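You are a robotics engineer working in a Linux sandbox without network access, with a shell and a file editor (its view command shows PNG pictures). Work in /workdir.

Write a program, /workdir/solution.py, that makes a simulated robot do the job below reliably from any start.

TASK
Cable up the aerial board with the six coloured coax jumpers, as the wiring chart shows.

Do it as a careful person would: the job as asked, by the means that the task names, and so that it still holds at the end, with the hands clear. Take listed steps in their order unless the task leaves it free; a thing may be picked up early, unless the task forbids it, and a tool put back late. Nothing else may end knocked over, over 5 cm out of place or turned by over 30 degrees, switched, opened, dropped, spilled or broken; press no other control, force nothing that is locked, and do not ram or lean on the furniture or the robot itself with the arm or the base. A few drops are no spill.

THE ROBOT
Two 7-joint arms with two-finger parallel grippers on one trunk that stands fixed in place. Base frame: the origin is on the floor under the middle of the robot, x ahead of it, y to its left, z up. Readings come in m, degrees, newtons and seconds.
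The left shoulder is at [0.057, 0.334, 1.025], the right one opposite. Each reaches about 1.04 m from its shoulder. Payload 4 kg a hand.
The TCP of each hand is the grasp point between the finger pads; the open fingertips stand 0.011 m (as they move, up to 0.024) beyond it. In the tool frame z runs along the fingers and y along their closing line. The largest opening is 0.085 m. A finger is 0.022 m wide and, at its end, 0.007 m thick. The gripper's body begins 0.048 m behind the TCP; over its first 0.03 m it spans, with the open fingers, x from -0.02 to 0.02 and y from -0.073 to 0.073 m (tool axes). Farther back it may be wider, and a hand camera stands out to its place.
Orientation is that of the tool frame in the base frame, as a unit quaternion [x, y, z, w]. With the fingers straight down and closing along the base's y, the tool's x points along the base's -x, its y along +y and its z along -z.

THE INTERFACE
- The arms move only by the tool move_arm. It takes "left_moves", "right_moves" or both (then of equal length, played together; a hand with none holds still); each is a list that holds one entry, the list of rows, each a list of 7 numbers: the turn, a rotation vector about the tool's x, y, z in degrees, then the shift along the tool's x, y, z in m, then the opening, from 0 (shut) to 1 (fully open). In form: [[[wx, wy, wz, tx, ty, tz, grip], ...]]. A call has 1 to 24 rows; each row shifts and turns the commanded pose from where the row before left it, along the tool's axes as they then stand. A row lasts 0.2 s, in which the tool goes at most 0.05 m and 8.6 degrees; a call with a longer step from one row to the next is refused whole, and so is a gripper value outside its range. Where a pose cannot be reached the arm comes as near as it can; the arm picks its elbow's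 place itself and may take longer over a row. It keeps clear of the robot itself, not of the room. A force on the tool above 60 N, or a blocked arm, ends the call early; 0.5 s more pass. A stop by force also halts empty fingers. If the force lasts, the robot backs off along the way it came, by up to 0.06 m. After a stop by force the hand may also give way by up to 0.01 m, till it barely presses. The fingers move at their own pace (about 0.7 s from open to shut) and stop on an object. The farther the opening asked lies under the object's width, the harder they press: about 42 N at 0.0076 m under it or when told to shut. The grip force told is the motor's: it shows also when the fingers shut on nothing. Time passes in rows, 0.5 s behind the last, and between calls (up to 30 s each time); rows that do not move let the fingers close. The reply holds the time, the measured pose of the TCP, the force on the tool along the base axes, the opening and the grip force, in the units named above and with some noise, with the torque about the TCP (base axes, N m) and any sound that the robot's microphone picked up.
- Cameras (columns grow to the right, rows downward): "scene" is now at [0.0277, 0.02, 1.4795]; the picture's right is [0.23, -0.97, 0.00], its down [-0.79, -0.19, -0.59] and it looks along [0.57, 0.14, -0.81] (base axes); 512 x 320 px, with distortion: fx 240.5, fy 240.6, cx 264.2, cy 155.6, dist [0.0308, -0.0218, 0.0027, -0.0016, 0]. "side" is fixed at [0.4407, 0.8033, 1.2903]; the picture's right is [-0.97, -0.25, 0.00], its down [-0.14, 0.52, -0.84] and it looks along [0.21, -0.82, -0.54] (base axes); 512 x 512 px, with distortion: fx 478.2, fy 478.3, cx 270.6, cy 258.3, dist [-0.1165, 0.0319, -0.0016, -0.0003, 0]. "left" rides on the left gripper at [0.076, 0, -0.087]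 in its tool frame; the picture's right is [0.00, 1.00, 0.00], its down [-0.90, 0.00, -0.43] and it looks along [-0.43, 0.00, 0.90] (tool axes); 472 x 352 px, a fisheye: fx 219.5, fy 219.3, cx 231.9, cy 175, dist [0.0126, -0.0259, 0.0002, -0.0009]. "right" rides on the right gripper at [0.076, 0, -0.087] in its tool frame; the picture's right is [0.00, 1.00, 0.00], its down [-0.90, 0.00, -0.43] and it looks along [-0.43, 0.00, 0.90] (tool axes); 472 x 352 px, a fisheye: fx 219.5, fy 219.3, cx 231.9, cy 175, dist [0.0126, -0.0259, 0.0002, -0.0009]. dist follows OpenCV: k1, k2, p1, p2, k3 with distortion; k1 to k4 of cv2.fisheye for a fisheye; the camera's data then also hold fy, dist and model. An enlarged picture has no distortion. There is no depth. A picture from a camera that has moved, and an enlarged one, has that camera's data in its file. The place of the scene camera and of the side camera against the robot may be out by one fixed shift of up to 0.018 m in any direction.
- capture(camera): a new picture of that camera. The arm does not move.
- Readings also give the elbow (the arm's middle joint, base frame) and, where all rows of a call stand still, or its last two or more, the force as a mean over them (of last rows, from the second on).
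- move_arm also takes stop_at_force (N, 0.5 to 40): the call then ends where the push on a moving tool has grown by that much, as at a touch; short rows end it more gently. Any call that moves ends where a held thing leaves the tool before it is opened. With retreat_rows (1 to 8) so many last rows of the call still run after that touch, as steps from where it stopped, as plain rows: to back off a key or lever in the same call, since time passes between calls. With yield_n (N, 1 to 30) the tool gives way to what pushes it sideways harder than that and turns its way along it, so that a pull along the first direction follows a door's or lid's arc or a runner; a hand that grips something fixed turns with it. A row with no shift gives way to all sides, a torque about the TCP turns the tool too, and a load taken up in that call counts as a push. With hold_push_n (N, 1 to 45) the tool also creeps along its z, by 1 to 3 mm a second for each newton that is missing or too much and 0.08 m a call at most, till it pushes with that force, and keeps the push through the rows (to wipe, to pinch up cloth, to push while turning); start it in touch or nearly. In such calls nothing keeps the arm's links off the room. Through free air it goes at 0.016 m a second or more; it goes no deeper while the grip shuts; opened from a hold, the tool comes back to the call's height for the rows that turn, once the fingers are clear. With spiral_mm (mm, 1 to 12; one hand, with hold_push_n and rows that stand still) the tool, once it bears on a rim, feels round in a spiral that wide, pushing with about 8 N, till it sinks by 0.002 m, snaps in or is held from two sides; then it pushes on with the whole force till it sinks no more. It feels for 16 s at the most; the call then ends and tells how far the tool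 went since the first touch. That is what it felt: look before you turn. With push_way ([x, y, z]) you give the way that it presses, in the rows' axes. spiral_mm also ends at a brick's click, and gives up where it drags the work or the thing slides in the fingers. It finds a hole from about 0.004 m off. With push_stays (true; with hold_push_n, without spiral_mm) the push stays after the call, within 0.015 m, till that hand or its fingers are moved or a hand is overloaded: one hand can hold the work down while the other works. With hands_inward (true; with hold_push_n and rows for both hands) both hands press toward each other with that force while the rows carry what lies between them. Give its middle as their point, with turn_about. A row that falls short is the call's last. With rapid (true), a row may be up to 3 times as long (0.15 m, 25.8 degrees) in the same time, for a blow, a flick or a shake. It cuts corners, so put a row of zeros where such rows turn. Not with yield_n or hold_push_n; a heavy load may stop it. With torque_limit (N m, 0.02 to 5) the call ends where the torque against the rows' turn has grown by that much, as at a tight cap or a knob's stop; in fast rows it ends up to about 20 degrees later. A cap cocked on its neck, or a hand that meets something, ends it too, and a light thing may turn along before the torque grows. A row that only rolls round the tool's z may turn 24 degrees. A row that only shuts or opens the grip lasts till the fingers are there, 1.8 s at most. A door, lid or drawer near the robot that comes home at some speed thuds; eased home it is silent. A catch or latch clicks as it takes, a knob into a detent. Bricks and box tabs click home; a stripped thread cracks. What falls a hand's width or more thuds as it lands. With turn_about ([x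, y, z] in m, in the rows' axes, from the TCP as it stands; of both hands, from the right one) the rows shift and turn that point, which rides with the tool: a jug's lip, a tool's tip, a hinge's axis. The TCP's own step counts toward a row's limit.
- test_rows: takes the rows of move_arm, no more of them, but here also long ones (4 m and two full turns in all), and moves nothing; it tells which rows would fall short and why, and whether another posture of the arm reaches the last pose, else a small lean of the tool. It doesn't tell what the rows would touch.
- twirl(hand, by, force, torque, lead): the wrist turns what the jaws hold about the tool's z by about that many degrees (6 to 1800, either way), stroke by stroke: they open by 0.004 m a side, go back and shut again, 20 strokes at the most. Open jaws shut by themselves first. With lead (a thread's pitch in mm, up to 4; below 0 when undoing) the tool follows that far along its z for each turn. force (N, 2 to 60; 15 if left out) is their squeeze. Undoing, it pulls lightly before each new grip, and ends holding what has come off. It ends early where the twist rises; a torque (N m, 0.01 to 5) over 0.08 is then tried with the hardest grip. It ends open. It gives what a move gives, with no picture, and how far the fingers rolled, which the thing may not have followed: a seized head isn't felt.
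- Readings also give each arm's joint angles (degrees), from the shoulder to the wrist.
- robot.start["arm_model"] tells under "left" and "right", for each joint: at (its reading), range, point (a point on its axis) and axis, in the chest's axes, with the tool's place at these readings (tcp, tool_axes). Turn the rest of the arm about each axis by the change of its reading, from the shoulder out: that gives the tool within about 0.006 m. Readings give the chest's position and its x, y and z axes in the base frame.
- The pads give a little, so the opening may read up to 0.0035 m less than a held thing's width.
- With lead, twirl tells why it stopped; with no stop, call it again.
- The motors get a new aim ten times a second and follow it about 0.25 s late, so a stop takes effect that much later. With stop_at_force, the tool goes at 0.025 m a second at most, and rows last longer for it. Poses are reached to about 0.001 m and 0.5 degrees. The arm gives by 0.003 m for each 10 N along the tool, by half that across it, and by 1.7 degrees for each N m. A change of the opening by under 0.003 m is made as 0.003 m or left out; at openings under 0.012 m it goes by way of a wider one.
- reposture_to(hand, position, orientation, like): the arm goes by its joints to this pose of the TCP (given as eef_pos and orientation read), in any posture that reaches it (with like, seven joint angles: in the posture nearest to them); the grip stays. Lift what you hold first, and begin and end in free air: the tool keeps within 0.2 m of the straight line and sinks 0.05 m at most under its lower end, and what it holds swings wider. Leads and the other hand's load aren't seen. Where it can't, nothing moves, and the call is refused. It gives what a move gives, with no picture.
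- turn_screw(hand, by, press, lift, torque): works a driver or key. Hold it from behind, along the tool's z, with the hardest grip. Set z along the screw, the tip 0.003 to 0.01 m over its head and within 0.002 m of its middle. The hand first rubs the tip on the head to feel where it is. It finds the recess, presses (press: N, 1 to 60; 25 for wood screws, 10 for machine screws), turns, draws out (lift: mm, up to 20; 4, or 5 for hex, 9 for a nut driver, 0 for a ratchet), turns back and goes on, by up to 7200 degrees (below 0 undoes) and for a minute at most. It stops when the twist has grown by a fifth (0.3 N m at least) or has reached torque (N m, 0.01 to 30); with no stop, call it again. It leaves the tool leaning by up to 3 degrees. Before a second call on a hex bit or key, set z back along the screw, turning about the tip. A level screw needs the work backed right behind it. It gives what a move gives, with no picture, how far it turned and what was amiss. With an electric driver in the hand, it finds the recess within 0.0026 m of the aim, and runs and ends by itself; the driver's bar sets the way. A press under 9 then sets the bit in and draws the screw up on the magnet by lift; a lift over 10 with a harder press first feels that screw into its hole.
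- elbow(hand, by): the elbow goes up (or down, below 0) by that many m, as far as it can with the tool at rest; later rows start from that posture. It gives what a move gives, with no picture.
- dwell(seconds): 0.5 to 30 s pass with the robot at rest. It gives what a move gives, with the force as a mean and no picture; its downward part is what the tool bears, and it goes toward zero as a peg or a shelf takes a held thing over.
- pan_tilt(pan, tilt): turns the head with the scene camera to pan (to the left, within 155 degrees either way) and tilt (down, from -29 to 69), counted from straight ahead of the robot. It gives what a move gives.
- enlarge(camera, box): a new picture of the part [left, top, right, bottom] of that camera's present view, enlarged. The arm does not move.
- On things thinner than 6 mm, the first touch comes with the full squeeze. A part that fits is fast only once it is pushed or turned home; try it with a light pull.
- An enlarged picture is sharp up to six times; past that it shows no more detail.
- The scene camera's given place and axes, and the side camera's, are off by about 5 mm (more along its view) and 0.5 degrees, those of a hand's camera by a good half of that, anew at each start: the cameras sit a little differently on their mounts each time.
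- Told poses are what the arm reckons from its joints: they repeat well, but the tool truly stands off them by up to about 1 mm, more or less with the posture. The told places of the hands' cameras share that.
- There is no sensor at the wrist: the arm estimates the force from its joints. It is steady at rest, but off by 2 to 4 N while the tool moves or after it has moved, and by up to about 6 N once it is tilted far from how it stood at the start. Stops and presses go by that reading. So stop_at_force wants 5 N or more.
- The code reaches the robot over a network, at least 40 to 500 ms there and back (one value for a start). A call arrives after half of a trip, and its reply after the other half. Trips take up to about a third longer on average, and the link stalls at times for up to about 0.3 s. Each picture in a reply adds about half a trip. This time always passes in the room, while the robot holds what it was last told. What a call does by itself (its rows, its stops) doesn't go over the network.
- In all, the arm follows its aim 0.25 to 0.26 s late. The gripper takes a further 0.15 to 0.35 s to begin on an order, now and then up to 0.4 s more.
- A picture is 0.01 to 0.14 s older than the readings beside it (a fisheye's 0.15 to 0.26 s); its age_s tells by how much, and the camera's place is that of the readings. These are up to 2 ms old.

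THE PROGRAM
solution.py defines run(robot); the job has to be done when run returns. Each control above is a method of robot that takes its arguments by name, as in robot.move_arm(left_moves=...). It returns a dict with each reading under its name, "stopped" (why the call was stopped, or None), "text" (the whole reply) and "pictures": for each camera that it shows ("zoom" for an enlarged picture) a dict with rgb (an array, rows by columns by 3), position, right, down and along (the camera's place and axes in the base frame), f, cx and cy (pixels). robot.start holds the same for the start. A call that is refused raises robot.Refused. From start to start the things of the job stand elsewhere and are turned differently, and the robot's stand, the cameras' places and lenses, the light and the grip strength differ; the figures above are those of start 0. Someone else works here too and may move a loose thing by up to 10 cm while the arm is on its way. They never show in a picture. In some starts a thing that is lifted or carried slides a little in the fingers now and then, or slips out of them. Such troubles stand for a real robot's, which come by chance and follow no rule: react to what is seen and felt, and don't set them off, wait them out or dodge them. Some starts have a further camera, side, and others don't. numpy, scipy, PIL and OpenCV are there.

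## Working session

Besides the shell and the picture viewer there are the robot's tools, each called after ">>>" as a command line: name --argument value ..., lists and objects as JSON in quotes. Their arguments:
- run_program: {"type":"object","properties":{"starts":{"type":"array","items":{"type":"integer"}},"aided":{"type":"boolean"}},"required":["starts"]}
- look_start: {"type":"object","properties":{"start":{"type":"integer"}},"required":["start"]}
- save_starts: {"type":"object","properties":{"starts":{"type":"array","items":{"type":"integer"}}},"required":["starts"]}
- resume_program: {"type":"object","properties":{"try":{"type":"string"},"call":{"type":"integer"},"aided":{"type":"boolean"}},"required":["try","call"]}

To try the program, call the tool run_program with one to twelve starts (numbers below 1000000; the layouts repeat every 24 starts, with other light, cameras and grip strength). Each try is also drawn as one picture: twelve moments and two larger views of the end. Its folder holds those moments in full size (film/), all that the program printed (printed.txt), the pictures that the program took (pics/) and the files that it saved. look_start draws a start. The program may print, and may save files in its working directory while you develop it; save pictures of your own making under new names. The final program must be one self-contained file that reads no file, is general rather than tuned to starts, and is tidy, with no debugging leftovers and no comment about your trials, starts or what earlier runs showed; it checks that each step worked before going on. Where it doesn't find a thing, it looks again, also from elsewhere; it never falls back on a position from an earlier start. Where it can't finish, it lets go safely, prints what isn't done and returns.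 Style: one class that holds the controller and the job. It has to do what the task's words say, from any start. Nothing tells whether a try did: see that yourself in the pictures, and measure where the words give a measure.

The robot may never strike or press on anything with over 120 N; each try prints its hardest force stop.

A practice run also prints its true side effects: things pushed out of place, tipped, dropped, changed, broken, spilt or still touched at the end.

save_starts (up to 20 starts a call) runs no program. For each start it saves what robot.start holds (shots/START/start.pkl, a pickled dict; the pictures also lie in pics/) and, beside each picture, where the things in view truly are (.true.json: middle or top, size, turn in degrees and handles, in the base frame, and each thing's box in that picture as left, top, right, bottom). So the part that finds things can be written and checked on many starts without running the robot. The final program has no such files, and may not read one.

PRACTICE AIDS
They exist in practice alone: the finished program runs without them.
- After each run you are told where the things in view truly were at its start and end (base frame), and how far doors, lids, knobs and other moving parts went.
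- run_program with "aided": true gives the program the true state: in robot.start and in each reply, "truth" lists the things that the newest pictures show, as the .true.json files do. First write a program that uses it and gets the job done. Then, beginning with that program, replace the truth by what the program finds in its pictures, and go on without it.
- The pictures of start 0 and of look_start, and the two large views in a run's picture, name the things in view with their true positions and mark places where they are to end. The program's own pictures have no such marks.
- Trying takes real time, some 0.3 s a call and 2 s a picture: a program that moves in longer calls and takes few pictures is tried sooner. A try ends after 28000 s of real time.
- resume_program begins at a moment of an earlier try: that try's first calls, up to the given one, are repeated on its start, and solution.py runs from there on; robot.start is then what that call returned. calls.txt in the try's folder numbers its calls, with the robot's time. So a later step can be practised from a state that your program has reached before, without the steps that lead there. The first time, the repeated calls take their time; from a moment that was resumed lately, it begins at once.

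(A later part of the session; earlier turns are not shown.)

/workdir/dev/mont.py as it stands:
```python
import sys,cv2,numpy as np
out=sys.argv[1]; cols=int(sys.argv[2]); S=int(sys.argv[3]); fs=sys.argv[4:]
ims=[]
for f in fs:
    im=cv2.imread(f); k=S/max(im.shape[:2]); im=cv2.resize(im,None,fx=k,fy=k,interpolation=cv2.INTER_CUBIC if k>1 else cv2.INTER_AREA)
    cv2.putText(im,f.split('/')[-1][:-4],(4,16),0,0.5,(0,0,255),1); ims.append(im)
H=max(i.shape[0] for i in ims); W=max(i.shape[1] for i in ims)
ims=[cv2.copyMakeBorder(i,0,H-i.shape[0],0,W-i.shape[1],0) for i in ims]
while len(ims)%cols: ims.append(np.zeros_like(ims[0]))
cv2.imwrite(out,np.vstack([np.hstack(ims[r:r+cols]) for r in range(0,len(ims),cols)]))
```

View /workdir/runs/024_start4/film.png

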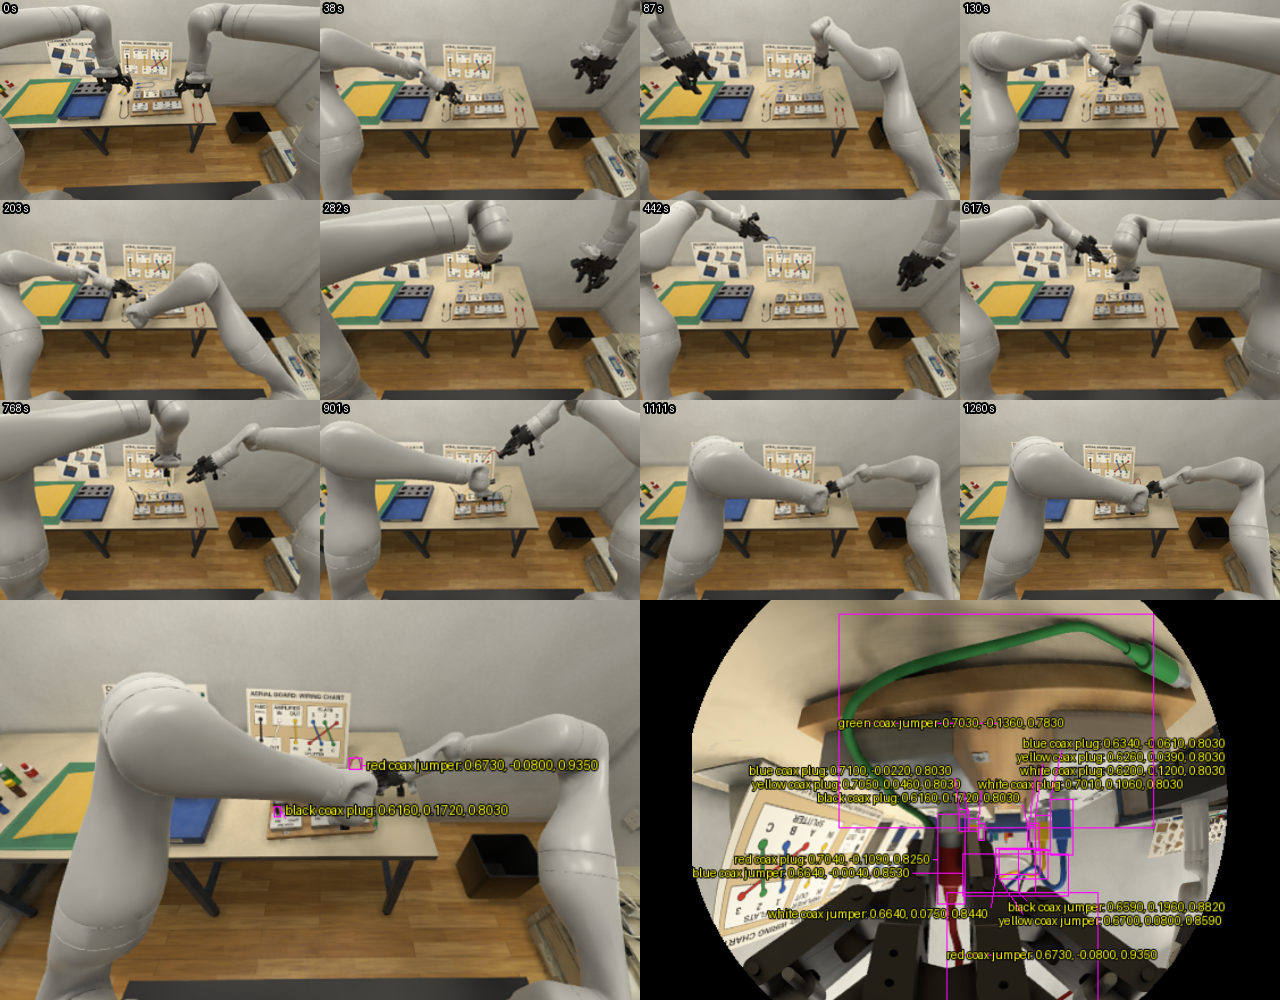

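```bash
cd /workdir; sed -n '/^488 /,/^497 /p' runs/024_start4/log.txt | cut -c1-200; cd runs/024_start4; python ../../dev/mont.py ../../v/m.png 3 500 p_0148.jpg p_0249.jpg p_0332.jpg p_0416.jpg p_0479.jpg p_0492.jpg o_0483_green_held.jpg t_0617.jpg o_0563_red_held.jpg
```

```text
488 813   ! move_arm None |  | ['heard: snap']
488 813    move left 2 [0.6165, -0.1043, 0.8179] [ 46.  56. -13.  83.  87.  47.  58.] [-3.3, 1.9, 22.0] 0.014
488 813   press 0.004 left -1.9 [-3.3, 1.9, 22.0] mouth [-0.   0.8  0. ] off [ 2.1 -0.1] at [ 0.6278 -0.1028] left
489 815    move left 5 [0.617, -0.1044, 0.8182] [ 46.  56. -13.  83.  86.  47.  60.] [4.5, -3.1, -0.1] 0.014
490 817    move left 3 [0.6169, -0.1044, 0.8182] [ 46.  56. -13.  83.  86.  47.  60.] [0.7, -2.0, 1.6] 0.0304
491 819    move left 6 [0.5484, -0.1072, 0.8809] [ 50.  47. -16.  90.  80.  52.  60.] [2.5, -1.6, -0.4] 0.0304
492 819   seated SPLITTER C left BA [ 0.6257 -0.1035  0.7913] true None
492 819 == step red {'left': None, 'right': None} 10
492 819 pick_up
493 821    move left 4 [0.5492, -0.1075, 1.0005] [ 47.  38. -21.  83.  69.  59.  79.] [1.2, -2.9, 0.8] 0.0304
494 826    reposture left [0.47 0.42 1.12] [-26.  15. -20.  76.   5.  90.  97.] [-26.  15. -18.  76.   5.  89.  98.]
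495 828   ! move_arm None |  | ['heard: pop']
495 828    move right 4 [0.692, -0.1415, 0.9994] [-10.  47. -13.  63. -40.  69. -82.] [0.0, 0.3, 3.6] 0.0304
496 832    reposture right [ 0.47 -0.42  1.12] [-26.  15. -20.  76.   5.  90. -83.] [-25.  16. -17.  75.   4.  90. -82.]
499 832   lying [ 0.6313 -0.2223  0.7475] -3 0.67 err [-0.7  0.7  0.5] tilt 90
499 832   lying [ 0.6286 -0.2702  0.7475] -3 0.64 err [-0.4  0.8  0.5] tilt 90
502 832   grasp right 0.0 [ 0.6266 -0.2701  0.7651] z [ 0.  0. -1.] y [-0.0605 -0.9982 -0.    ] x [ 0.9982 -0.0605 -0.    ] D 0.572
503 838    move right 3 [0.4707, -0.42, 1.1198] [-25.  16. -17.  75.   4.  90. -82.] [1.5, 1.7, -0.6] 0.0304
504 842    reposture right [ 0.627 -0.27   1.   ] [  2.  38. -10.  61.   6.  82. -14.] [  1.  39. -11.  60.   7.  82. -14.]
505 845    move right 8 [0.6265, -0.27, 0.8159] [  1.  48.  -9.  77.   8.  55. -15.] [0.9, 0.8, 0.0] 0.0304
506 845   lying [ 0.6279 -0.2703  0.7475] -3 0.42 err [-1.1  0.7  0.5] tilt 90
506 845   grasp right 0.0 [ 0.6259 -0.2702  0.7651] z [ 0.  0. -1.] y [-0.0591 -0.9982 -0.    ] x [ 0.9982 -0.0591 -0.    ] D 0.572
507 847    move right 2 [0.6267, -0.2698, 0.7807] [  1.  51.  -8.  78.   8.  51. -15.] [-0.5, 0.4, 1.5] 0.0304
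508 848    move right 1 [0.626, -0.2705, 0.7633] [  2.  53.  -8.  79.   8.  49. -15.] [1.6, 0.2, 2.5] 0.0304
509 850    move right 3 [0.6261, -0.2718, 0.764] [  1.  53.  -8.  79.   9.  49. -15.] [0.1, -1.7, 4.6] 0.014
510 851    move right 3 [0.6259, -0.2706, 0.8028] [  1.  49.  -8.  78.   8.  53. -15.] [2.0, 1.0, 0.1] 0.014
511 856    move right 18 [0.627, -0.2686, 1.1798] [  3.  33.  -8.  37.   6. 101. -11.] [2.4, -0.2, 0.4] 0.014
511 856 == step red {'left': None, 'right': False} 10
511 856 take_hanging left
512 859    reposture right [ 0.622 -0.173  1.16 ] [  0.  32. -10.  47. -16.  91. -57.] [  0.  32.  -9.  46. -17.  92. -56.]
513 862    reposture right [ 0.618 -0.088  1.182] [  -2.   31.  -11.   57.  -38.   82. -102.] [  -2.   32.  -10.   56.  -38.   83. -102.]
514 864    move left 3 [0.4698, 0.42, 1.1199] [-26.  15. -18.  76.   5.  89.  98.] [0.1, -0.2, -0.1] 0.0604
515 868    reposture left [ 0.489 -0.006  1.047] [ 38.  21. -28. 101.  64.  58.  79.] [ 38.  21. -28. 101.  64.  57.  80.]
516 870    move left 3 [0.5093, -0.0036, 1.0377] [ 36.  23. -27. 100.  65.  56.  80.] [0.2, -1.6, 0.3] 0.0604
517 870   hanging [ 0.6496 -0.0003  0.9629] [-0.0048 -0.1334 -0.9911] 8 0.59 err [ 8.6  0.7 -2.1] tilt 9
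518 873    move left 7 [0.6112, 0.0041, 1.0081] [ 26.  29. -24.  96.  70.  40.  81.] [-1.3, -2.4, 0.6] 0.0604
519 873   hanging [ 0.6409 -0.0002  0.9661] [ 0.034  -0.1194 -0.9923] 7 0.68 err [-0.1  0.8  1.1] tilt 9
520 875    move left 3 [0.6013, 0.0039, 1.0121] [ 27.  28. -24.  97.  70.  40.  80.] [1.8, -2.6, 0.4] 0.0604
521 875   hanging [ 0.6405 -0.      0.9666] [ 0.0388 -0.1194 -0.9921] 7 0.65 err [-0.5  1.   1.6] tilt 9
522 878    move left 7 [0.6297, 0.0014, 0.9836] [ 27.  33. -22.  95.  73.  38.  78.] [-1.3, -2.1, 1.6] 0.0604
523 878   hanging [ 0.6431 -0.0001  0.9665] [ 0.0505 -0.1151 -0.9921] 7 0.58 err [-0.9  0.9  1.5] tilt 9
524 881    move left 3 [0.6297, 0.0015, 0.9838] [ 27.  33. -22.  95.  73.  38.  78.] [-1.3, -2.1, 1.7] 0.0136
525 881   held left [-0.  1. 26.] ang 47.6 False score 0.51 tilt 8 err [3.  0.9 0.3] tilt 9
525 881 == step red {'left': False, 'right': False} 10
525 881 hand_over left
526 884    move left 3 [0.6297, 0.0015, 0.9838] [ 27.  33. -22.  95.  73.  38.  78.] [-1.2, -2.2, 1.6] 0.06
527 885    move left 4 [0.5089, -0.0033, 1.0046] [ 35.  22. -24. 108.  72.  44.  67.] [2.1, -1.3, 1.0] 0.06
527 885 == step red {'left': None, 'right': False} 10
527 885 take_hanging left
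528 887    move left 3 [0.5098, -0.0031, 1.0044] [ 35.  22. -24. 108.  72.  44.  67.] [2.2, -1.1, 1.5] 0.0596
529 888    reposture left [ 0.489 -0.006  1.047] [ 38.  21. -28. 101.  64.  58.  79.] [ 38.  21. -27. 101.  64.  57.  80.]
530 890    move left 3 [0.5095, -0.0041, 1.0369] [ 37.  23. -26. 100.  65.  55.  80.] [-0.6, -2.6, -0.2] 0.0596
531 890   hanging [ 0.6538 -0.0006  0.9622] [ 0.0039 -0.1267 -0.9919] 7 0.59 err [ 9.8  0.4 -1.8] tilt 10
532 893    move left 7 [0.6143, 0.0037, 1.0082] [ 28.  29. -22.  96.  70.  40.  80.] [-0.2, -2.4, 0.6] 0.06
533 893   hanging [ 0.643  -0.0003  0.9658] [ 0.0885 -0.1177 -0.9891] 8 0.69 err [-1.   0.7  1.8] tilt 10
534 895    move left 3 [0.6031, 0.0037, 1.0113] [ 28.  28. -22.  97.  70.  40.  79.] [1.2, -2.8, 0.4] 0.06
535 895   hanging [ 0.6462 -0.0002  0.9647] [ 0.03   -0.118  -0.9926] 7 0.67 err [2.2 0.8 0.7] tilt 10
536 895   hanging [ 0.6448 -0.0002  0.9653] [ 0.0614 -0.1155 -0.9914] 8 0.67 err [0.8 0.8 1.3] tilt 10
537 899    move left 7 [0.6342, 0.0013, 0.9821] [ 28.  33. -20.  94.  74.  38.  77.] [-0.1, -1.8, 2.0] 0.0596
538 899   hanging [ 0.6452 -0.0011  0.9657] [ 0.0293 -0.1258 -0.9916] 7 0.58 err [-1.8  1.9  1.7] tilt 9
539 902    move left 3 [0.6341, 0.0013, 0.9821] [ 28.  33. -20.  94.  74.  38.  77.] [-0.2, -1.8, 2.0] 0.0136
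540 902   held left [ 1.5  1.  23.8] ang 46.1 True score 0.52 tilt 7 err [2.9 0.7 0.3] tilt 9
540 902 == step red {'left': True, 'right': False} 10
540 902 hand_over right
541 904    move left 7 [0.5658, -0.0031, 1.0983] [ 26.  26. -33.  78.  48.  65. 109.] [1.5, -2.6, -1.5] 0.0136
541 904    move right 7 [0.6583, -0.1008, 1.1291] [ -3.  38. -10.  55. -38.  79. -98.] [-1.6, 1.3, 2.0] 0.0136
542 906    move left 7 [0.5664, -0.0041, 1.157] [ 27.  26. -34.  67.  45.  74. 116.] [0.2, -1.4, -1.2] 0.0136
542 906    move right 7 [0.6661, -0.0081, 1.05] [  5.  42. -10.  61. -39.  65. -97.] [0.6, 0.2, 2.2] 0.0136
543 908    move right 3 [0.6662, -0.0084, 1.0503] [  5.  42. -10.  60. -39.  66. -97.] [-0.1, 0.6, 1.3] 0.0604
544 910    move right 4 [0.6498, -0.1273, 1.0703] [ -7.  38. -10.  65. -40.  74. -89.] [0.3, 0.8, 0.5] 0.0604
544 910 == step red {'left': True, 'right': None} 10
544 910 take_hanging right
545 912    move right 3 [0.65, -0.1273, 1.0701] [ -7.  38. -10.  65. -40.  74. -89.] [0.5, 0.9, 0.6] 0.0604
546 913    reposture right [ 0.611 -0.14   1.047] [ -9.  33. -12.  78. -42.  68. -82.] [-10.  34. -12.  78. -42.  69. -82.]
547 914    move right 3 [0.6128, -0.1196, 1.0361] [ -8.  34. -12.  78. -42.  66. -82.] [-1.0, 0.4, 2.2] 0.0604
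548 914   hanging [ 0.6265 -0.0197  0.985 ] [ 0.0351 -0.3871 -0.9213] 23 0.49 err [-0.5  1.3 -0. ] tilt 16
549 917    move right 7 [0.6194, -0.0378, 1.0429] [  18.   35.   -1.   64.  -19.   68. -109.] [1.2, 1.5, 1.7] 0.0604
550 917   hanging [ 0.6268 -0.0203  0.9859] [ 0.0547 -0.3188 -0.9462] 19 0.69 err [-0.2  0.7  0.9] tilt 16
551 920    move right 6 [0.625, -0.0238, 1.0055] [  19.   37.   -1.   66.  -20.   64. -108.] [1.4, 0.6, 2.4] 0.0604
552 920   hanging [ 0.6274 -0.0169  0.9827] [ 0.0428 -0.3629 -0.9309] 21 0.56 err [ 0.4  4.1 -2.3] tilt 16
553 922    move right 3 [0.625, -0.0209, 1.0026] [  19.   37.   -1.   66.  -20.   63. -109.] [1.0, 0.6, 1.5] 0.0604
554 922   hanging [ 0.6275 -0.017   0.9832] [ 0.0428 -0.3408 -0.9391] 20 0.56 err [ 0.5  4.  -1.8] tilt 16
555 925    move right 3 [0.625, -0.0209, 1.0027] [  19.   37.   -1.   66.  -20.   63. -109.] [1.0, 0.8, 1.5] 0.014
556 925   held right [ 4.4 -0.3 18.7] ang 41.8 True score 0.44 tilt 19 err [ 0.3  3.1 -1.2] tilt 16
556 925 == step red {'left': True, 'right': True} 10
556 925 carry_to_board
557 928    move left 6 [0.5658, 0.0354, 1.05] [ 28.  22. -26.  99.  66.  49.  86.] [1.0, -2.4, 1.3] 0.0136
557 928    move right 6 [0.6763, -0.0457, 1.0495] [  4.  43.  -9.  57. -35.  70. -98.] [0.0, 1.2, 1.7] 0.014
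558 930    move left 7 [0.5939, -0.0371, 1.0206] [ 35.  33. -24.  88.  69.  53.  84.] [1.3, -1.2, 0.4] 0.0136
558 930    move right 7 [0.7034, -0.1169, 1.0001] [ -3.  48. -10.  57. -36.  71. -90.] [-1.1, 0.8, 1.1] 0.0136
559 932    move left 8 [0.5944, -0.036, 0.9211] [ 38.  40. -20.  95.  82.  48.  67.] [1.1, -1.2, 1.8] 0.0136
559 932    move right 8 [0.7035, -0.117, 0.8812] [ -4.  55. -11.  65. -38.  59. -79.] [-0.3, 2.9, 2.5] 0.0136
559 932 plug_in right FLATS 3
560 934    move right 3 [0.7035, -0.1167, 0.88] [ -4.  56. -11.  64. -38.  60. -80.] [-0.3, 2.6, 1.9] 0.0136
562 936    move right 5 [0.7032, -0.1174, 0.8457] [ -5.  58. -12.  66. -39.  56. -76.] [0.2, 1.2, 1.4] 0.0136
563 936   held right [ 7.4 -0.5 15.7] ang 50.0 True score 0.42 tilt 8 err [-0.5 -1.5  1.1] tilt 4
564 937    move right 2 [0.7045, -0.1151, 0.8336] [-10.  63. -17.  67. -44.  56. -69.] [-1.2, 2.1, 2.8] 0.0136
565 938    move right 1 [0.7027, -0.1154, 0.8317] [-10.  63. -16.  67. -44.  56. -69.] [0.2, 2.2, 2.9] 0.0136
566 939    move right 1 [0.7039, -0.116, 0.8318] [-10.  63. -17.  67. -44.  56. -68.] [-1.4, 1.4, 2.3] 0.0136
567 941    move right 4 [0.7041, -0.1163, 0.8279] [-10.  64. -17.  66. -44.  56. -68.] [-3.8, -1.1, 15.2] 0.0136
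567 941   press 0.0125 left 8.6 [-3.8, -1.1, 15.2] mouth [0. 0. 0.] off [ 0.4 -0.7] at [ 0.7054 -0.1089] right
568 942    move right 2 [0.7041, -0.1163, 0.8279] [-10.  64. -17.  66. -44.  56. -68.] [-6.1, -2.4, 21.8] 0.0136
568 942   press 0.005 left 8.6 [-6.1, -2.4, 21.8] mouth [0. 0. 0.] off [ 0.4 -0.7] at [ 0.7054 -0.1089] right
569 944    move right 5 [0.7042, -0.1156, 0.8323] [-10.  63. -17.  67. -44.  56. -68.] [0.5, -0.1, 1.7] 0.0136
570 945    move right 1 [0.7041, -0.1135, 0.8324] [-10.  63. -17.  66. -44.  56. -69.] [0.7, 0.5, 1.4] 0.0136
571 946    move right 4 [0.7041, -0.1136, 0.828] [-10.  64. -17.  66. -44.  56. -68.] [-3.8, -1.5, 14.4] 0.0136
571 946   press 0.0125 left 8.7 [-3.8, -1.5, 14.4] mouth [0. 0. 0.] off [0.4 2. ] at [ 0.7054 -0.1062] right
572 948    move right 2 [0.7041, -0.1137, 0.828] [-10.  64. -17.  66. -44.  56. -68.] [-6.2, -2.8, 21.1] 0.0136
572 948   press 0.005 left 8.7 [-6.2, -2.8, 21.1] mouth [0. 0. 0.] off [0.4 1.9] at [ 0.7054 -0.1063] right
573 949    move right 5 [0.7044, -0.1136, 0.8316] [-10.  63. -17.  66. -44.  56. -69.] [0.6, 1.8, 1.7] 0.0136
574 950    move right 1 [0.7038, -0.1174, 0.8335] [-10.  63. -17.  67. -44.  56. -69.] [-0.3, 1.6, 2.3] 0.0136
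575 951    move right 1 [0.7036, -0.1174, 0.8318] [-10.  63. -17.  67. -44.  56. -69.] [-0.6, 2.1, 2.4] 0.0136
576 952    move right 1 [0.7031, -0.1169, 0.8325] [-10.  63. -16.  67. -44.  56. -68.] [0.2, 1.6, 2.2] 0.0136
577 954    move right 4 [0.7027, -0.1167, 0.8206] [-10.  64. -16.  66. -44.  56. -68.] [-2.7, 1.3, 5.2] 0.0136
577 954   press 0.0125 left 1.2 [-2.7, 1.3, 5.2] mouth [0. 0. 0.] off [-1.1 -1.3] at [ 0.7039 -0.1095] right
578 955    move right 2 [0.7026, -0.1167, 0.8204] [-10.  64. -17.  67. -44.  56. -67.] [-4.2, 0.3, 11.8] 0.0136
578 955   press 0.005 left 1.0 [-4.2, 0.3, 11.8] mouth [0. 0. 0.] off [-1.1 -1.3] at [ 0.7039 -0.1095] right
579 956    move right 3 [0.7026, -0.1169, 0.8202] [-10.  64. -17.  66. -44.  56. -67.] [-9.0, -2.3, 25.6] 0.0136
579 956   press 0.011 left 0.8 [-9.0, -2.3, 25.6] mouth [0. 0. 0.] off [-1.1 -1.4] at [ 0.7039 -0.1096] right
580 957    move right 2 [0.7026, -0.1166, 0.8199] [-10.  64. -17.  66. -44.  56. -66.] [-10.6, -2.9, 30.7] 0.0136
580 957   press 0.004 left 0.6 [-10.6, -2.9, 30.7] mouth [0. 0. 0.] off [-1.1 -1. ] at [ 0.7039 -0.1092] right
581 959    move right 2 [0.7028, -0.114, 0.8175] [-10.  65. -17.  66. -44.  56. -66.] [-10.3, 0.2, 30.9] 0.0136
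581 959   press 0.004 left -1.8 [-10.3, 0.2, 30.9] mouth [0. 0. 0.] off [-0.8  1.7] at [ 0.7042 -0.1065] right
582 961    move right 10 [0.703, -0.1163, 0.8325] [-10.  63. -16.  67. -44.  56. -68.] [-1.8, 1.5, 0.9] 0.0136
583 962    move right 1 [0.7018, -0.1156, 0.8323] [-10.  63. -16.  67. -44.  56. -69.] [-0.3, 1.2, 1.9] 0.0136
584 963    move right 1 [0.702, -0.1146, 0.8324] [-10.  63. -17.  67. -44.  56. -68.] [-0.4, 0.4, 1.9] 0.0136
585 964    move right 1 [0.702, -0.1149, 0.8326] [ -9.  62. -16.  67. -44.  56. -69.] [0.3, 1.9, 1.2] 0.0136
586 966    move right 4 [0.702, -0.1152, 0.8201] [-10.  64. -16.  67. -44.  55. -68.] [-0.8, 1.8, 5.3] 0.0136
586 966   press 0.0125 left 0.7 [-0.8, 1.8, 5.3] mouth [0. 0. 0.] off [-1.8  0.1] at [ 0.7032 -0.1081] right
587 967    move right 2 [0.7022, -0.1152, 0.8149] [-10.  64. -16.  67. -44.  55. -68.] [0.1, 3.0, 4.2] 0.0136
587 967   press 0.005 left -4.5 [0.1, 3.0, 4.2] mouth [0. 0. 0.] off [-1.6  0.1] at [ 0.7034 -0.1081] right
588 968    move right 3 [0.7025, -0.1151, 0.8136] [-10.  64. -17.  67. -45.  54. -66.] [-2.8, 0.6, 17.0] 0.0136
588 968   press 0.011 left -5.8 [-2.8, 0.6, 17.0] mouth [0. 0. 0.] off [-1.2  0.4] at [ 0.7038 -0.1078] right
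589 970    move right 2 [0.7028, -0.1149, 0.8135] [-10.  65. -17.  67. -45.  54. -66.] [-4.7, -0.4, 22.4] 0.0136
589 970   press 0.004 left -5.9 [-4.7, -0.4, 22.4] mouth [0. 0. 0.] off [-0.8  0.6] at [ 0.7042 -0.1076] right
590 971    move right 2 [0.703, -0.1149, 0.8134] [-10.  65. -17.  67. -45.  55. -66.] [-6.8, -0.6, 27.6] 0.0136
590 971   press 0.004 left -5.9 [-6.8, -0.6, 27.6] mouth [0. 0. 0.] off [-0.6  0.7] at [ 0.7044 -0.1076] right
591 973    move right 10 [0.7025, -0.1149, 0.8326] [ -9.  62. -16.  67. -44.  56. -69.] [-1.6, -0.5, -0.1] 0.0136
592 974    move right 1 [0.7054, -0.1159, 0.8315] [-10.  63. -16.  66. -44.  56. -69.] [-1.3, 1.6, 0.9] 0.0136
593 975    move right 1 [0.7056, -0.1162, 0.8332] [-10.  63. -16.  67. -44.  56. -68.] [-1.6, 1.2, 1.2] 0.0136
594 976    move right 1 [0.7053, -0.1148, 0.8318] [ -9.  63. -16.  66. -44.  57. -69.] [-0.8, 1.6, 1.1] 0.0136
595 978    move right 4 [0.7057, -0.1148, 0.8218] [ -9.  64. -16.  66. -44.  56. -68.] [-1.0, 2.4, 7.0] 0.0136
595 978   press 0.0125 left 2.4 [-1.0, 2.4, 7.0] mouth [0. 0. 0.] off [1.9 0.7] at [ 0.7069 -0.1075] right
596 979    move right 2 [0.7057, -0.1149, 0.8217] [-10.  64. -16.  65. -44.  56. -68.] [-3.8, 0.9, 13.5] 0.0136
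596 979   press 0.005 left 2.4 [-3.8, 0.9, 13.5] mouth [0. 0. 0.] off [1.9 0.7] at [ 0.7069 -0.1075] right
597 980    move right 3 [0.7057, -0.1151, 0.8216] [-10.  65. -17.  65. -44.  57. -67.] [-9.3, -1.6, 28.2] 0.0136
597 980   press 0.011 left 2.3 [-9.3, -1.6, 28.2] mouth [0. 0. 0.] off [1.9 0.6] at [ 0.7069 -0.1076] right
598 982    move right 2 [0.7056, -0.1147, 0.8208] [-10.  65. -17.  65. -44.  57. -67.] [-11.3, -3.4, 32.2] 0.0136
< truncated lines 149-292 >
...8.0, -3.4, 27.3] 0.0136
699 1124   press 0.004 left -1.6 [-8.0, -3.4, 27.3] mouth [0. 0. 0.] off [ 0.  -3.5] at [ 0.705  -0.1117] right
700 1125    move right 2 [0.7036, -0.1216, 0.8182] [-10.  64. -16.  67. -46.  56. -66.] [-9.8, -3.6, 32.5] 0.0136
700 1125   press 0.004 left -1.7 [-9.8, -3.6, 32.5] mouth [0. 0. 0.] off [ 0.  -3.5] at [ 0.705  -0.1117] right
701 1128    move right 10 [0.7029, -0.1212, 0.8322] [ -9.  62. -15.  67. -45.  57. -68.] [-0.7, 2.2, 0.6] 0.0136
701 1128 TROUBLE call 701 red jumper: the plug did not click into FLATS 3
702 1128   truth [(array([ 0.607, -0.036,  0.903]), 7), (array([ 0.704, -0.112,  0.818]), 2)]
704 1132    move left 9 [0.594, -0.0364, 1.0896] [ 40.  28. -17.  81.  56.  56.  98.] [0.9, -3.0, -0.8] 0.0136
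704 1132    move right 9 [0.7024, -0.121, 1.0006] [ -8.  50. -12.  60. -43.  71. -83.] [0.7, 1.2, 0.7] 0.0136
704 1132 == step red {'left': True, 'right': False} 10
704 1132 hand_over right
705 1135    move left 8 [0.5665, -0.0041, 1.0969] [ 32.  25. -22.  77.  42.  62. 113.] [0.6, -2.7, 0.2] 0.0136
705 1135    move right 8 [0.6575, -0.1013, 1.1332] [ -6.  38. -12.  57. -42.  79. -95.] [-1.0, 0.3, -0.9] 0.0136
706 1137    move left 7 [0.5653, -0.004, 1.1575] [ 32.  24. -24.  67.  40.  72. 119.] [-0.4, -1.3, -0.4] 0.0136
706 1137    move right 7 [0.6666, -0.0077, 1.0529] [  2.  42. -14.  64. -42.  62. -93.] [0.1, -0.7, 0.9] 0.0136
707 1139    move right 3 [0.6667, -0.0079, 1.0538] [  2.  42. -14.  64. -42.  62. -94.] [-0.1, 0.1, 0.9] 0.0604
708 1141    move right 4 [0.6512, -0.1274, 1.0744] [-11.  38. -14.  68. -43.  72. -86.] [-1.1, 2.8, 1.2] 0.0604
708 1141 == step red {'left': True, 'right': None} 10
708 1141 take_hanging right
709 1142    move right 3 [0.6514, -0.1269, 1.074] [-10.  38. -14.  68. -43.  72. -86.] [-1.1, 2.5, 0.6] 0.0604
710 1144    reposture right [ 0.611 -0.14   1.047] [ -9.  33. -12.  78. -42.  68. -82.] [-10.  33. -11.  78. -42.  69. -82.]
711 1145    move right 3 [0.6142, -0.1194, 1.0367] [ -7.  35. -11.  78. -42.  66. -82.] [-0.6, 1.2, 1.6] 0.0604
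712 1145   hanging [0.6014 0.0199 0.9543] [-0.1165 -0.0548 -0.9917] 7 0.58 err [-26.6  -7.1  -7.7] tilt 6
713 1148    move right 7 [0.6018, -0.016, 1.0023] [  6.  39. -10.  74. -39.  62. -96.] [-0.3, 0.9, 2.1] 0.0604
714 1148   hanging None [(array([ 0.575, -0.003,  1.138]), 4), (array([ 0.625, -0.022,  0.956]), 7)]
714 1148 TROUBLE call 714 red jumper: the hanging plug was lost from sight
715 1148   truth [(array([ 0.575, -0.003,  1.138]), 4), (array([ 0.619, -0.024,  0.956]), 8)]
717 1152    move left 2 [0.5657, -0.0032, 1.1808] [ 32.  24. -24.  63.  39.  75. 121.] [-0.6, -2.1, -0.9] 0.0136
717 1152 == step red {'left': True, 'right': None} 10
717 1152 take_hanging right
718 1156    reposture right [ 0.47 -0.42  1.12] [-26.  15. -20.  76.   5.  90. -83.] [-26.  16. -18.  76.   5.  90. -82.]
719 1158    reposture left [ 0.566 -0.004  1.158] [ 34.  24. -22.  68.  39.  71. 119.] [ 32.  24. -24.  68.  40.  72. 119.]
720 1159    move right 3 [0.4698, -0.4201, 1.1199] [-26.  16. -18.  76.   5.  90. -82.] [2.2, 1.4, -0.1] 0.0604
721 1162    reposture right [ 0.611 -0.14   1.047] [ -9.  33. -12.  78. -42.  68. -82.] [-10.  34. -12.  77. -41.  68. -82.]
722 1164    move right 3 [0.6132, -0.1208, 1.0373] [ -8.  34. -12.  78. -41.  66. -83.] [-0.4, 2.0, 1.7] 0.0604
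723 1164   hanging [ 0.6156 -0.0163  0.9522] [-0.0856 -0.2821 -0.9555] 17 0.6 err [ 0.6  8.7 -3.8] tilt 9
724 1166    move right 6 [0.6154, -0.0407, 1.0076] [  12.   38.   -4.   66.  -26.   68. -106.] [0.8, 0.6, 1.4] 0.0604
725 1166   hanging [ 0.6149 -0.024   0.9567] [-0.0766 -0.1783 -0.981 ] 11 0.67 err [-0.1  1.   0.7] tilt 9
726 1169    move right 4 [0.6135, -0.054, 1.0091] [  6.  37.  -7.  71. -32.  66. -99.] [0.1, 2.1, 2.0] 0.0604
727 1169   hanging [ 0.6148 -0.0261  0.9577] [-0.0726 -0.1531 -0.9855] 10 0.68 err [-0.2 -1.1  1.7] tilt 9
728 1172    move right 6 [0.6141, -0.0337, 0.9761] [  8.  40.  -8.  73. -32.  61. -99.] [0.3, 0.4, 2.6] 0.0604
729 1172   hanging [ 0.6151 -0.0241  0.9566] [-0.0879 -0.2166 -0.9723] 14 0.67 err [0.1 0.9 0.6] tilt 9
730 1174    move right 3 [0.6142, -0.0338, 0.9764] [  8.  40.  -8.  73. -32.  61. -99.] [0.2, 0.5, 2.6] 0.014
731 1174   held right [ 2.9 -0.2 22.5] ang 47.3 True score 0.59 tilt 13 err [-0.3  1.5  0.2] tilt 9
731 1174 == step red {'left': True, 'right': True} 10
731 1174 carry_to_board
732 1177    move left 6 [0.5677, 0.0348, 1.0499] [ 35.  21. -16. 100.  62.  45.  89.] [0.0, -2.3, 1.5] 0.0136
732 1177    move right 6 [0.6759, -0.0505, 1.0496] [ -0.  43. -12.  62. -40.  67. -92.] [-0.8, 0.8, 0.6] 0.0136
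733 1180    move left 7 [0.5937, -0.0358, 1.0212] [ 42.  31. -13.  89.  63.  49.  87.] [1.8, -0.5, 0.8] 0.0136
733 1180    move right 7 [0.7029, -0.1228, 1.0005] [ -7.  49. -12.  60. -41.  70. -84.] [-0.5, 2.0, 2.1] 0.0136
734 1182    move left 8 [0.594, -0.0362, 0.9215] [45. 39. -8. 95. 75. 41. 69.] [0.8, -1.6, 2.1] 0.0136
734 1182    move right 8 [0.7022, -0.1217, 0.8815] [ -8.  56. -14.  67. -43.  58. -72.] [-0.7, 1.9, 1.9] 0.0136
734 1182 plug_in right FLATS 3
735 1183    move right 3 [0.7026, -0.1228, 0.8805] [ -8.  57. -13.  67. -43.  59. -73.] [-1.1, 1.5, 1.9] 0.0136
737 1186    move right 5 [0.703, -0.1229, 0.8463] [ -8.  60. -14.  68. -44.  56. -70.] [0.2, 2.3, 0.3] 0.0136
738 1186   held right [ 5.5 -0.3 19.2] ang 54.2 True score 0.41 tilt 7 err [-0.2 -2.6  1.2] tilt 5
739 1187    move right 2 [0.7034, -0.1201, 0.8326] [-12.  64. -18.  67. -47.  57. -64.] [-1.1, 1.3, 2.8] 0.0136
740 1188    move right 1 [0.7026, -0.1206, 0.8319] [-12.  64. -18.  68. -48.  57. -64.] [-0.3, 3.5, 3.5] 0.0136
741 1189    move right 1 [0.7041, -0.1206, 0.8331] [-12.  64. -18.  67. -47.  57. -64.] [-1.5, 3.3, 2.2] 0.0136
742 1191    move right 4 [0.7039, -0.1201, 0.8283] [-12.  65. -18.  67. -48.  56. -62.] [-3.5, 0.4, 12.8] 0.0136
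742 1191   press 0.0125 left 9.1 [-3.5, 0.4, 12.8] mouth [0. 0. 0.] off [0.9 0.5] at [ 0.7058 -0.1077] right
743 1192    move right 4 [0.7028, -0.1205, 0.833] [-12.  64. -18.  68. -47.  56. -63.] [-0.6, -0.1, 2.1] 0.0136
744 1193    move right 1 [0.7044, -0.1184, 0.8314] [-12.  65. -18.  67. -48.  57. -64.] [-0.4, 0.7, 2.7] 0.0136
745 1194    move right 1 [0.7031, -0.1184, 0.833] [-12.  64. -18.  68. -48.  57. -64.] [0.6, 1.2, 3.1] 0.0136
746 1195    move right 1 [0.704, -0.1185, 0.8324] [-12.  64. -18.  67. -47.  57. -64.] [-0.6, 1.8, 1.7] 0.0136
747 1197    move right 4 [0.7027, -0.118, 0.8207] [-12.  66. -18.  67. -47.  57. -63.] [-2.7, 3.5, 4.5] 0.0136
747 1197   press 0.0125 left 1.4 [-2.7, 3.5, 4.5] mouth [0. 0. 0.] off [-0.6  2.5] at [ 0.7044 -0.1057] right
748 1198    move right 2 [0.7027, -0.1181, 0.8205] [-12.  66. -18.  67. -47.  57. -62.] [-5.1, 2.4, 11.5] 0.0136
748 1198   press 0.005 left 1.2 [-5.1, 2.4, 11.5] mouth [0. 0. 0.] off [-0.6  2.5] at [ 0.7044 -0.1057] right
749 1199    move right 3 [0.7035, -0.1176, 0.8201] [-12.  66. -18.  66. -48.  57. -62.] [-9.2, -0.3, 25.5] 0.0136
749 1199   press 0.011 left 1.0 [-9.2, -0.3, 25.5] mouth [0. 0. 0.] off [0.3 3.1] at [ 0.7053 -0.1051] right
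750 1200    move right 2 [0.7043, -0.1173, 0.8191] [-12.  67. -19.  66. -48.  57. -61.] [-8.5, -0.4, 29.2] 0.014
750 1200   press 0.004 left 0.0 [-8.5, -0.4, 29.2] mouth [0. 0. 0.] off [1.1 3.5] at [ 0.7061 -0.1047] right
751 1201    move right 2 [0.7046, -0.1168, 0.8187] [-12.  67. -19.  66. -48.  57. -61.] [-8.4, -0.6, 32.8] 0.0136
751 1201   press 0.004 left -0.3 [-8.4, -0.6, 32.8] mouth [0. 0. 0.] off [1.5 4.1] at [ 0.7064 -0.1041] right
752 1204    move right 10 [0.7045, -0.1184, 0.833] [-12.  64. -18.  67. -47.  57. -64.] [-0.6, -0.3, -1.2] 0.0136
753 1205    move right 1 [0.7024, -0.1225, 0.8323] [-12.  64. -18.  68. -47.  57. -64.] [0.3, 2.9, 0.4] 0.0136
754 1206    move right 1 [0.7022, -0.1221, 0.8324] [-12.  64. -18.  68. -48.  57. -63.] [-0.6, 1.9, 0.9] 0.0136
755 1207    move right 1 [0.7035, -0.1227, 0.8315] [-12.  65. -18.  67. -47.  57. -64.] [-1.1, 2.5, 1.8] 0.0136
756 1209    move right 4 [0.7036, -0.1228, 0.827] [-12.  65. -18.  67. -48.  57. -63.] [-5.9, 0.5, 13.9] 0.0136
756 1209   press 0.0125 left 7.8 [-5.9, 0.5, 13.9] mouth [0. 0. 0.] off [ 0.4 -2.2] at [ 0.7053 -0.1104] right
757 1210    move right 2 [0.7036, -0.123, 0.8269] [-12.  66. -18.  67. -48.  58. -63.] [-8.3, -0.5, 20.5] 0.0136
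757 1210   press 0.005 left 7.7 [-8.3, -0.5, 20.5] mouth [0. 0. 0.] off [ 0.4 -2.3] at [ 0.7054 -0.1105] right
758 1212    move right 5 [0.7033, -0.1226, 0.8327] [-12.  64. -18.  67. -48.  57. -64.] [-1.3, 0.6, 0.5] 0.0136
759 1212    move right 1 [0.7015, -0.12, 0.8312] [-12.  64. -18.  68. -48.  57. -63.] [0.2, 2.0, 1.2] 0.0136
760 1214    move right 1 [0.702, -0.1201, 0.8332] [-12.  64. -18.  68. -47.  57. -64.] [0.7, 0.6, 2.6] 0.0136
761 1214    move right 1 [0.701, -0.1209, 0.8315] [-12.  64. -18.  68. -48.  56. -63.] [0.1, 0.6, 1.3] 0.0136
762 1216    move right 4 [0.7012, -0.1207, 0.8196] [-12.  66. -18.  68. -48.  56. -62.] [1.2, 0.9, 4.5] 0.0136
762 1216   press 0.0125 left 0.3 [1.2, 0.9, 4.5] mouth [0. 0. 0.] off [-1.9 -0.1] at [ 0.7031 -0.1083] right
763 1217    move right 2 [0.7013, -0.1207, 0.8191] [-12.  66. -18.  68. -48.  56. -61.] [-0.3, -0.2, 9.5] 0.0136
763 1217   press 0.005 left -0.1 [-0.3, -0.2, 9.5] mouth [0. 0. 0.] off [-1.8 -0.1] at [ 0.7032 -0.1083] right
764 1218    move right 3 [0.7017, -0.1211, 0.8188] [-13.  66. -19.  68. -48.  56. -61.] [-4.6, -2.4, 23.7] 0.0136
764 1218   press 0.011 left -0.3 [-4.6, -2.4, 23.7] mouth [0. 0. 0.] off [-1.3 -0.3] at [ 0.7036 -0.1085] right
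765 1220    move right 2 [0.7018, -0.1208, 0.8187] [-13.  66. -19.  68. -48.  56. -60.] [-6.3, -3.3, 29.0] 0.0136
765 1220   press 0.004 left -0.3 [-6.3, -3.3, 29.0] mouth [0. 0. 0.] off [-1.3  0. ] at [ 0.7037 -0.1082] right
766 1221    move right 2 [0.7018, -0.1196, 0.8181] [-13.  67. -19.  68. -48.  56. -60.] [-7.8, -2.4, 32.3] 0.0136
766 1221   press 0.004 left -0.8 [-7.8, -2.4, 32.3] mouth [0. 0. 0.] off [-1.2  1.4] at [ 0.7038 -0.1068] right
767 1224    move right 10 [0.7009, -0.1194, 0.8327] [-12.  64. -18.  68. -48.  56. -63.] [0.9, 0.6, 0.7] 0.0136
768 1225    move right 1 [0.7052, -0.121, 0.8316] [-12.  65. -18.  67. -48.  58. -64.] [-0.6, 0.6, 2.3] 0.0136
769 1226    move right 1 [0.7053, -0.121, 0.8334] [-12.  64. -17.  67. -47.  58. -64.] [0.1, 0.7, 2.1] 0.0136
770 1227    move right 1 [0.705, -0.1209, 0.8316] [-12.  65. -18.  67. -48.  58. -64.] [-0.3, 0.8, 1.9] 0.0136
771 1228    move right 4 [0.7051, -0.1205, 0.8262] [-12.  66. -18.  67. -48.  57. -63.] [-5.5, -1.6, 12.9] 0.0136
771 1228   press 0.0125 left 7.0 [-5.5, -1.6, 12.9] mouth [0. 0. 0.] off [1.9 0.2] at [ 0.7069 -0.108 ] right
772 1229    move right 2 [0.7052, -0.1206, 0.8262] [-12.  66. -18.  66. -48.  58. -62.] [-7.6, -2.8, 19.3] 0.0136
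772 1229   press 0.005 left 7.0 [-7.6, -2.8, 19.3] mouth [0. 0. 0.] off [2.  0.1] at [ 0.707  -0.1081] right
773 1231    move right 3 [0.7057, -0.1185, 0.8246] [-12.  66. -18.  66. -48.  57. -62.] [-8.8, -2.2, 29.0] 0.0136
773 1231   press 0.011 left 5.6 [-8.8, -2.2, 29.0] mouth [0. 0. 0.] off [2.6 2.4] at [ 0.7076 -0.1058] right
774 1232    move right 2 [0.7058, -0.1174, 0.8233] [-13.  67. -19.  66. -48.  57. -61.] [-8.6, -1.1, 32.8] 0.0136
774 1232   press 0.004 left 4.4 [-8.6, -1.1, 32.8] mouth [0. 0. 0.] off [2.7 3.6] at [ 0.7077 -0.1046] right
775 1233    move right 2 [0.7061, -0.1167, 0.8205] [-13.  67. -19.  66. -48.  57. -61.] [-8.3, 0.0, 34.2] 0.0136
775 1233   press 0.004 left 1.6 [-8.3, 0.0, 34.2] mouth [0. 0. 0.] off [3.  4.3] at [ 0.708  -0.1039] right
776 1236    move right 10 [0.7045, -0.1204, 0.8321] [-12.  65. -18.  67. -48.  57. -64.] [0.2, 0.4, 0.6] 0.0136
777 1237    move right 1 [0.7037, -0.1158, 0.8329] [-12.  64. -18.  67. -48.  57. -64.] [0.1, 1.6, 1.7] 0.0136
778 1238    move right 1 [0.7045, -0.1168, 0.8322] [-11.  64. -17.  67. -48.  57. -64.] [-0.5, 2.8, 2.5] 0.0136
779 1239    move right 1 [0.7032, -0.117, 0.8314] [-12.  65. -18.  67. -48.  57. -63.] [0.3, 2.0, 2.2] 0.0136
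780 1240    move right 4 [0.7034, -0.1168, 0.821] [-12.  66. -18.  67. -48.  56. -62.] [-0.6, 1.5, 5.7] 0.0136
780 1240   press 0.0125 left 1.8 [-0.6, 1.5, 5.7] mouth [0. 0. 0.] off [0.2 3.8] at [ 0.7052 -0.1044] right
781 1241    move right 2 [0.7034, -0.1169, 0.8209] [-12.  66. -18.  67. -48.  57. -62.] [-3.5, 0.2, 11.7] 0.0136
781 1241   press 0.005 left 1.7 [-3.5, 0.2, 11.7] mouth [0. 0. 0.] off [0.2 3.8] at [ 0.7052 -0.1045] right
782 1243    move right 3 [0.7034, -0.1171, 0.8207] [-12.  66. -18.  67. -49.  56. -62.] [-7.2, -2.8, 25.9] 0.0136
782 1243   press 0.011 left 1.6 [-7.2, -2.8, 25.9] mouth [0. 0. 0.] off [0.3 3.7] at [ 0.7053 -0.1045] right
783 1244    move right 2 [0.7035, -0.1171, 0.8207] [-12.  66. -18.  67. -49.  56. -61.] [-9.1, -3.7, 31.3] 0.0136
783 1244   press 0.004 left 1.7 [-9.1, -3.7, 31.3] mouth [0. 0. 0.] off [0.4 3.7] at [ 0.7054 -0.1045] right
784 1245    move right 2 [0.7041, -0.1156, 0.8185] [-12.  67. -18.  67. -49.  56. -61.] [-8.9, -2.0, 32.4] 0.0136
784 1245   press 0.004 left -0.5 [-8.9, -2.0, 32.4] mouth [0. 0. 0.] off [1.  5.3] at [ 0.706  -0.1029] right
785 1248    move right 10 [0.704, -0.1166, 0.8323] [-12.  64. -17.  67. -48.  57. -64.] [-0.2, 1.9, 0.9] 0.0136
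786 1249    move right 1 [0.7017, -0.1238, 0.8326] [-12.  64. -18.  68. -48.  57. -63.] [-1.8, 2.2, 2.1] 0.0136
787 1250    move right 1 [0.7041, -0.1252, 0.8325] [-12.  65. -17.  67. -48.  58. -64.] [-1.4, 0.7, 2.4] 0.0136
788 1251    move right 1 [0.7018, -0.1244, 0.8318] [-12.  64. -18.  68. -48.  57. -63.] [1.0, 0.4, 1.8] 0.0136
789 1252    move right 4 [0.7017, -0.1243, 0.8196] [-12.  65. -18.  68. -48.  56. -62.] [0.0, 1.6, 3.5] 0.0136
789 1252   press 0.0125 left 0.3 [0.0, 1.6, 3.5] mouth [0. 0. 0.] off [-1.4 -3.8] at [ 0.7036 -0.112 ] right
790 1253    move right 2 [0.7017, -0.1243, 0.8144] [-12.  66. -18.  68. -48.  56. -61.] [-1.1, 1.1, 1.5] 0.0136
790 1253   press 0.005 left -4.9 [-1.1, 1.1, 1.5] mouth [0. 0. 0.] off [-1.4 -3.8] at [ 0.7036 -0.112 ] right
791 1255    move right 3 [0.7028, -0.1232, 0.8117] [-12.  66. -18.  68. -48.  56. -61.] [-2.7, 1.4, 13.1] 0.0136
791 1255   press 0.011 left -7.6 [-2.7, 1.4, 13.1] mouth [0. 0. 0.] off [-0.3 -2.6] at [ 0.7047 -0.1108] right
792 1256    move right 2 [0.7028, -0.1233, 0.8116] [-13.  67. -18.  68. -48.  56. -60.] [-5.0, 0.2, 18.7] 0.0136
792 1256   press 0.004 left -7.6 [-5.0, 0.2, 18.7] mouth [0. 0. 0.] off [-0.2 -2.7] at [ 0.7048 -0.1109] right
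793 1257    move right 2 [0.7028, -0.1233, 0.8114] [-13.  67. -18.  68. -49.  56. -60.] [-7.2, -0.7, 24.1] 0.0136
793 1257   press 0.004 left -7.7 [-7.2, -0.7, 24.1] mouth [0. 0. 0.] off [-0.2 -2.6] at [ 0.7048 -0.1108] right
794 1260    move right 10 [0.7022, -0.1233, 0.8323] [-12.  64. -17.  68. -48.  57. -63.] [-0.4, 1.4, -0.1] 0.0136
794 1260 TROUBLE call 794 red jumper: the plug did not click into FLATS 3
795 1260   truth [(array([ 0.608, -0.036,  0.904]), 7), (array([ 0.704, -0.109,  0.825]), 9)]
795 1260 end: calls 795 clock 1259.9 seated 10
```

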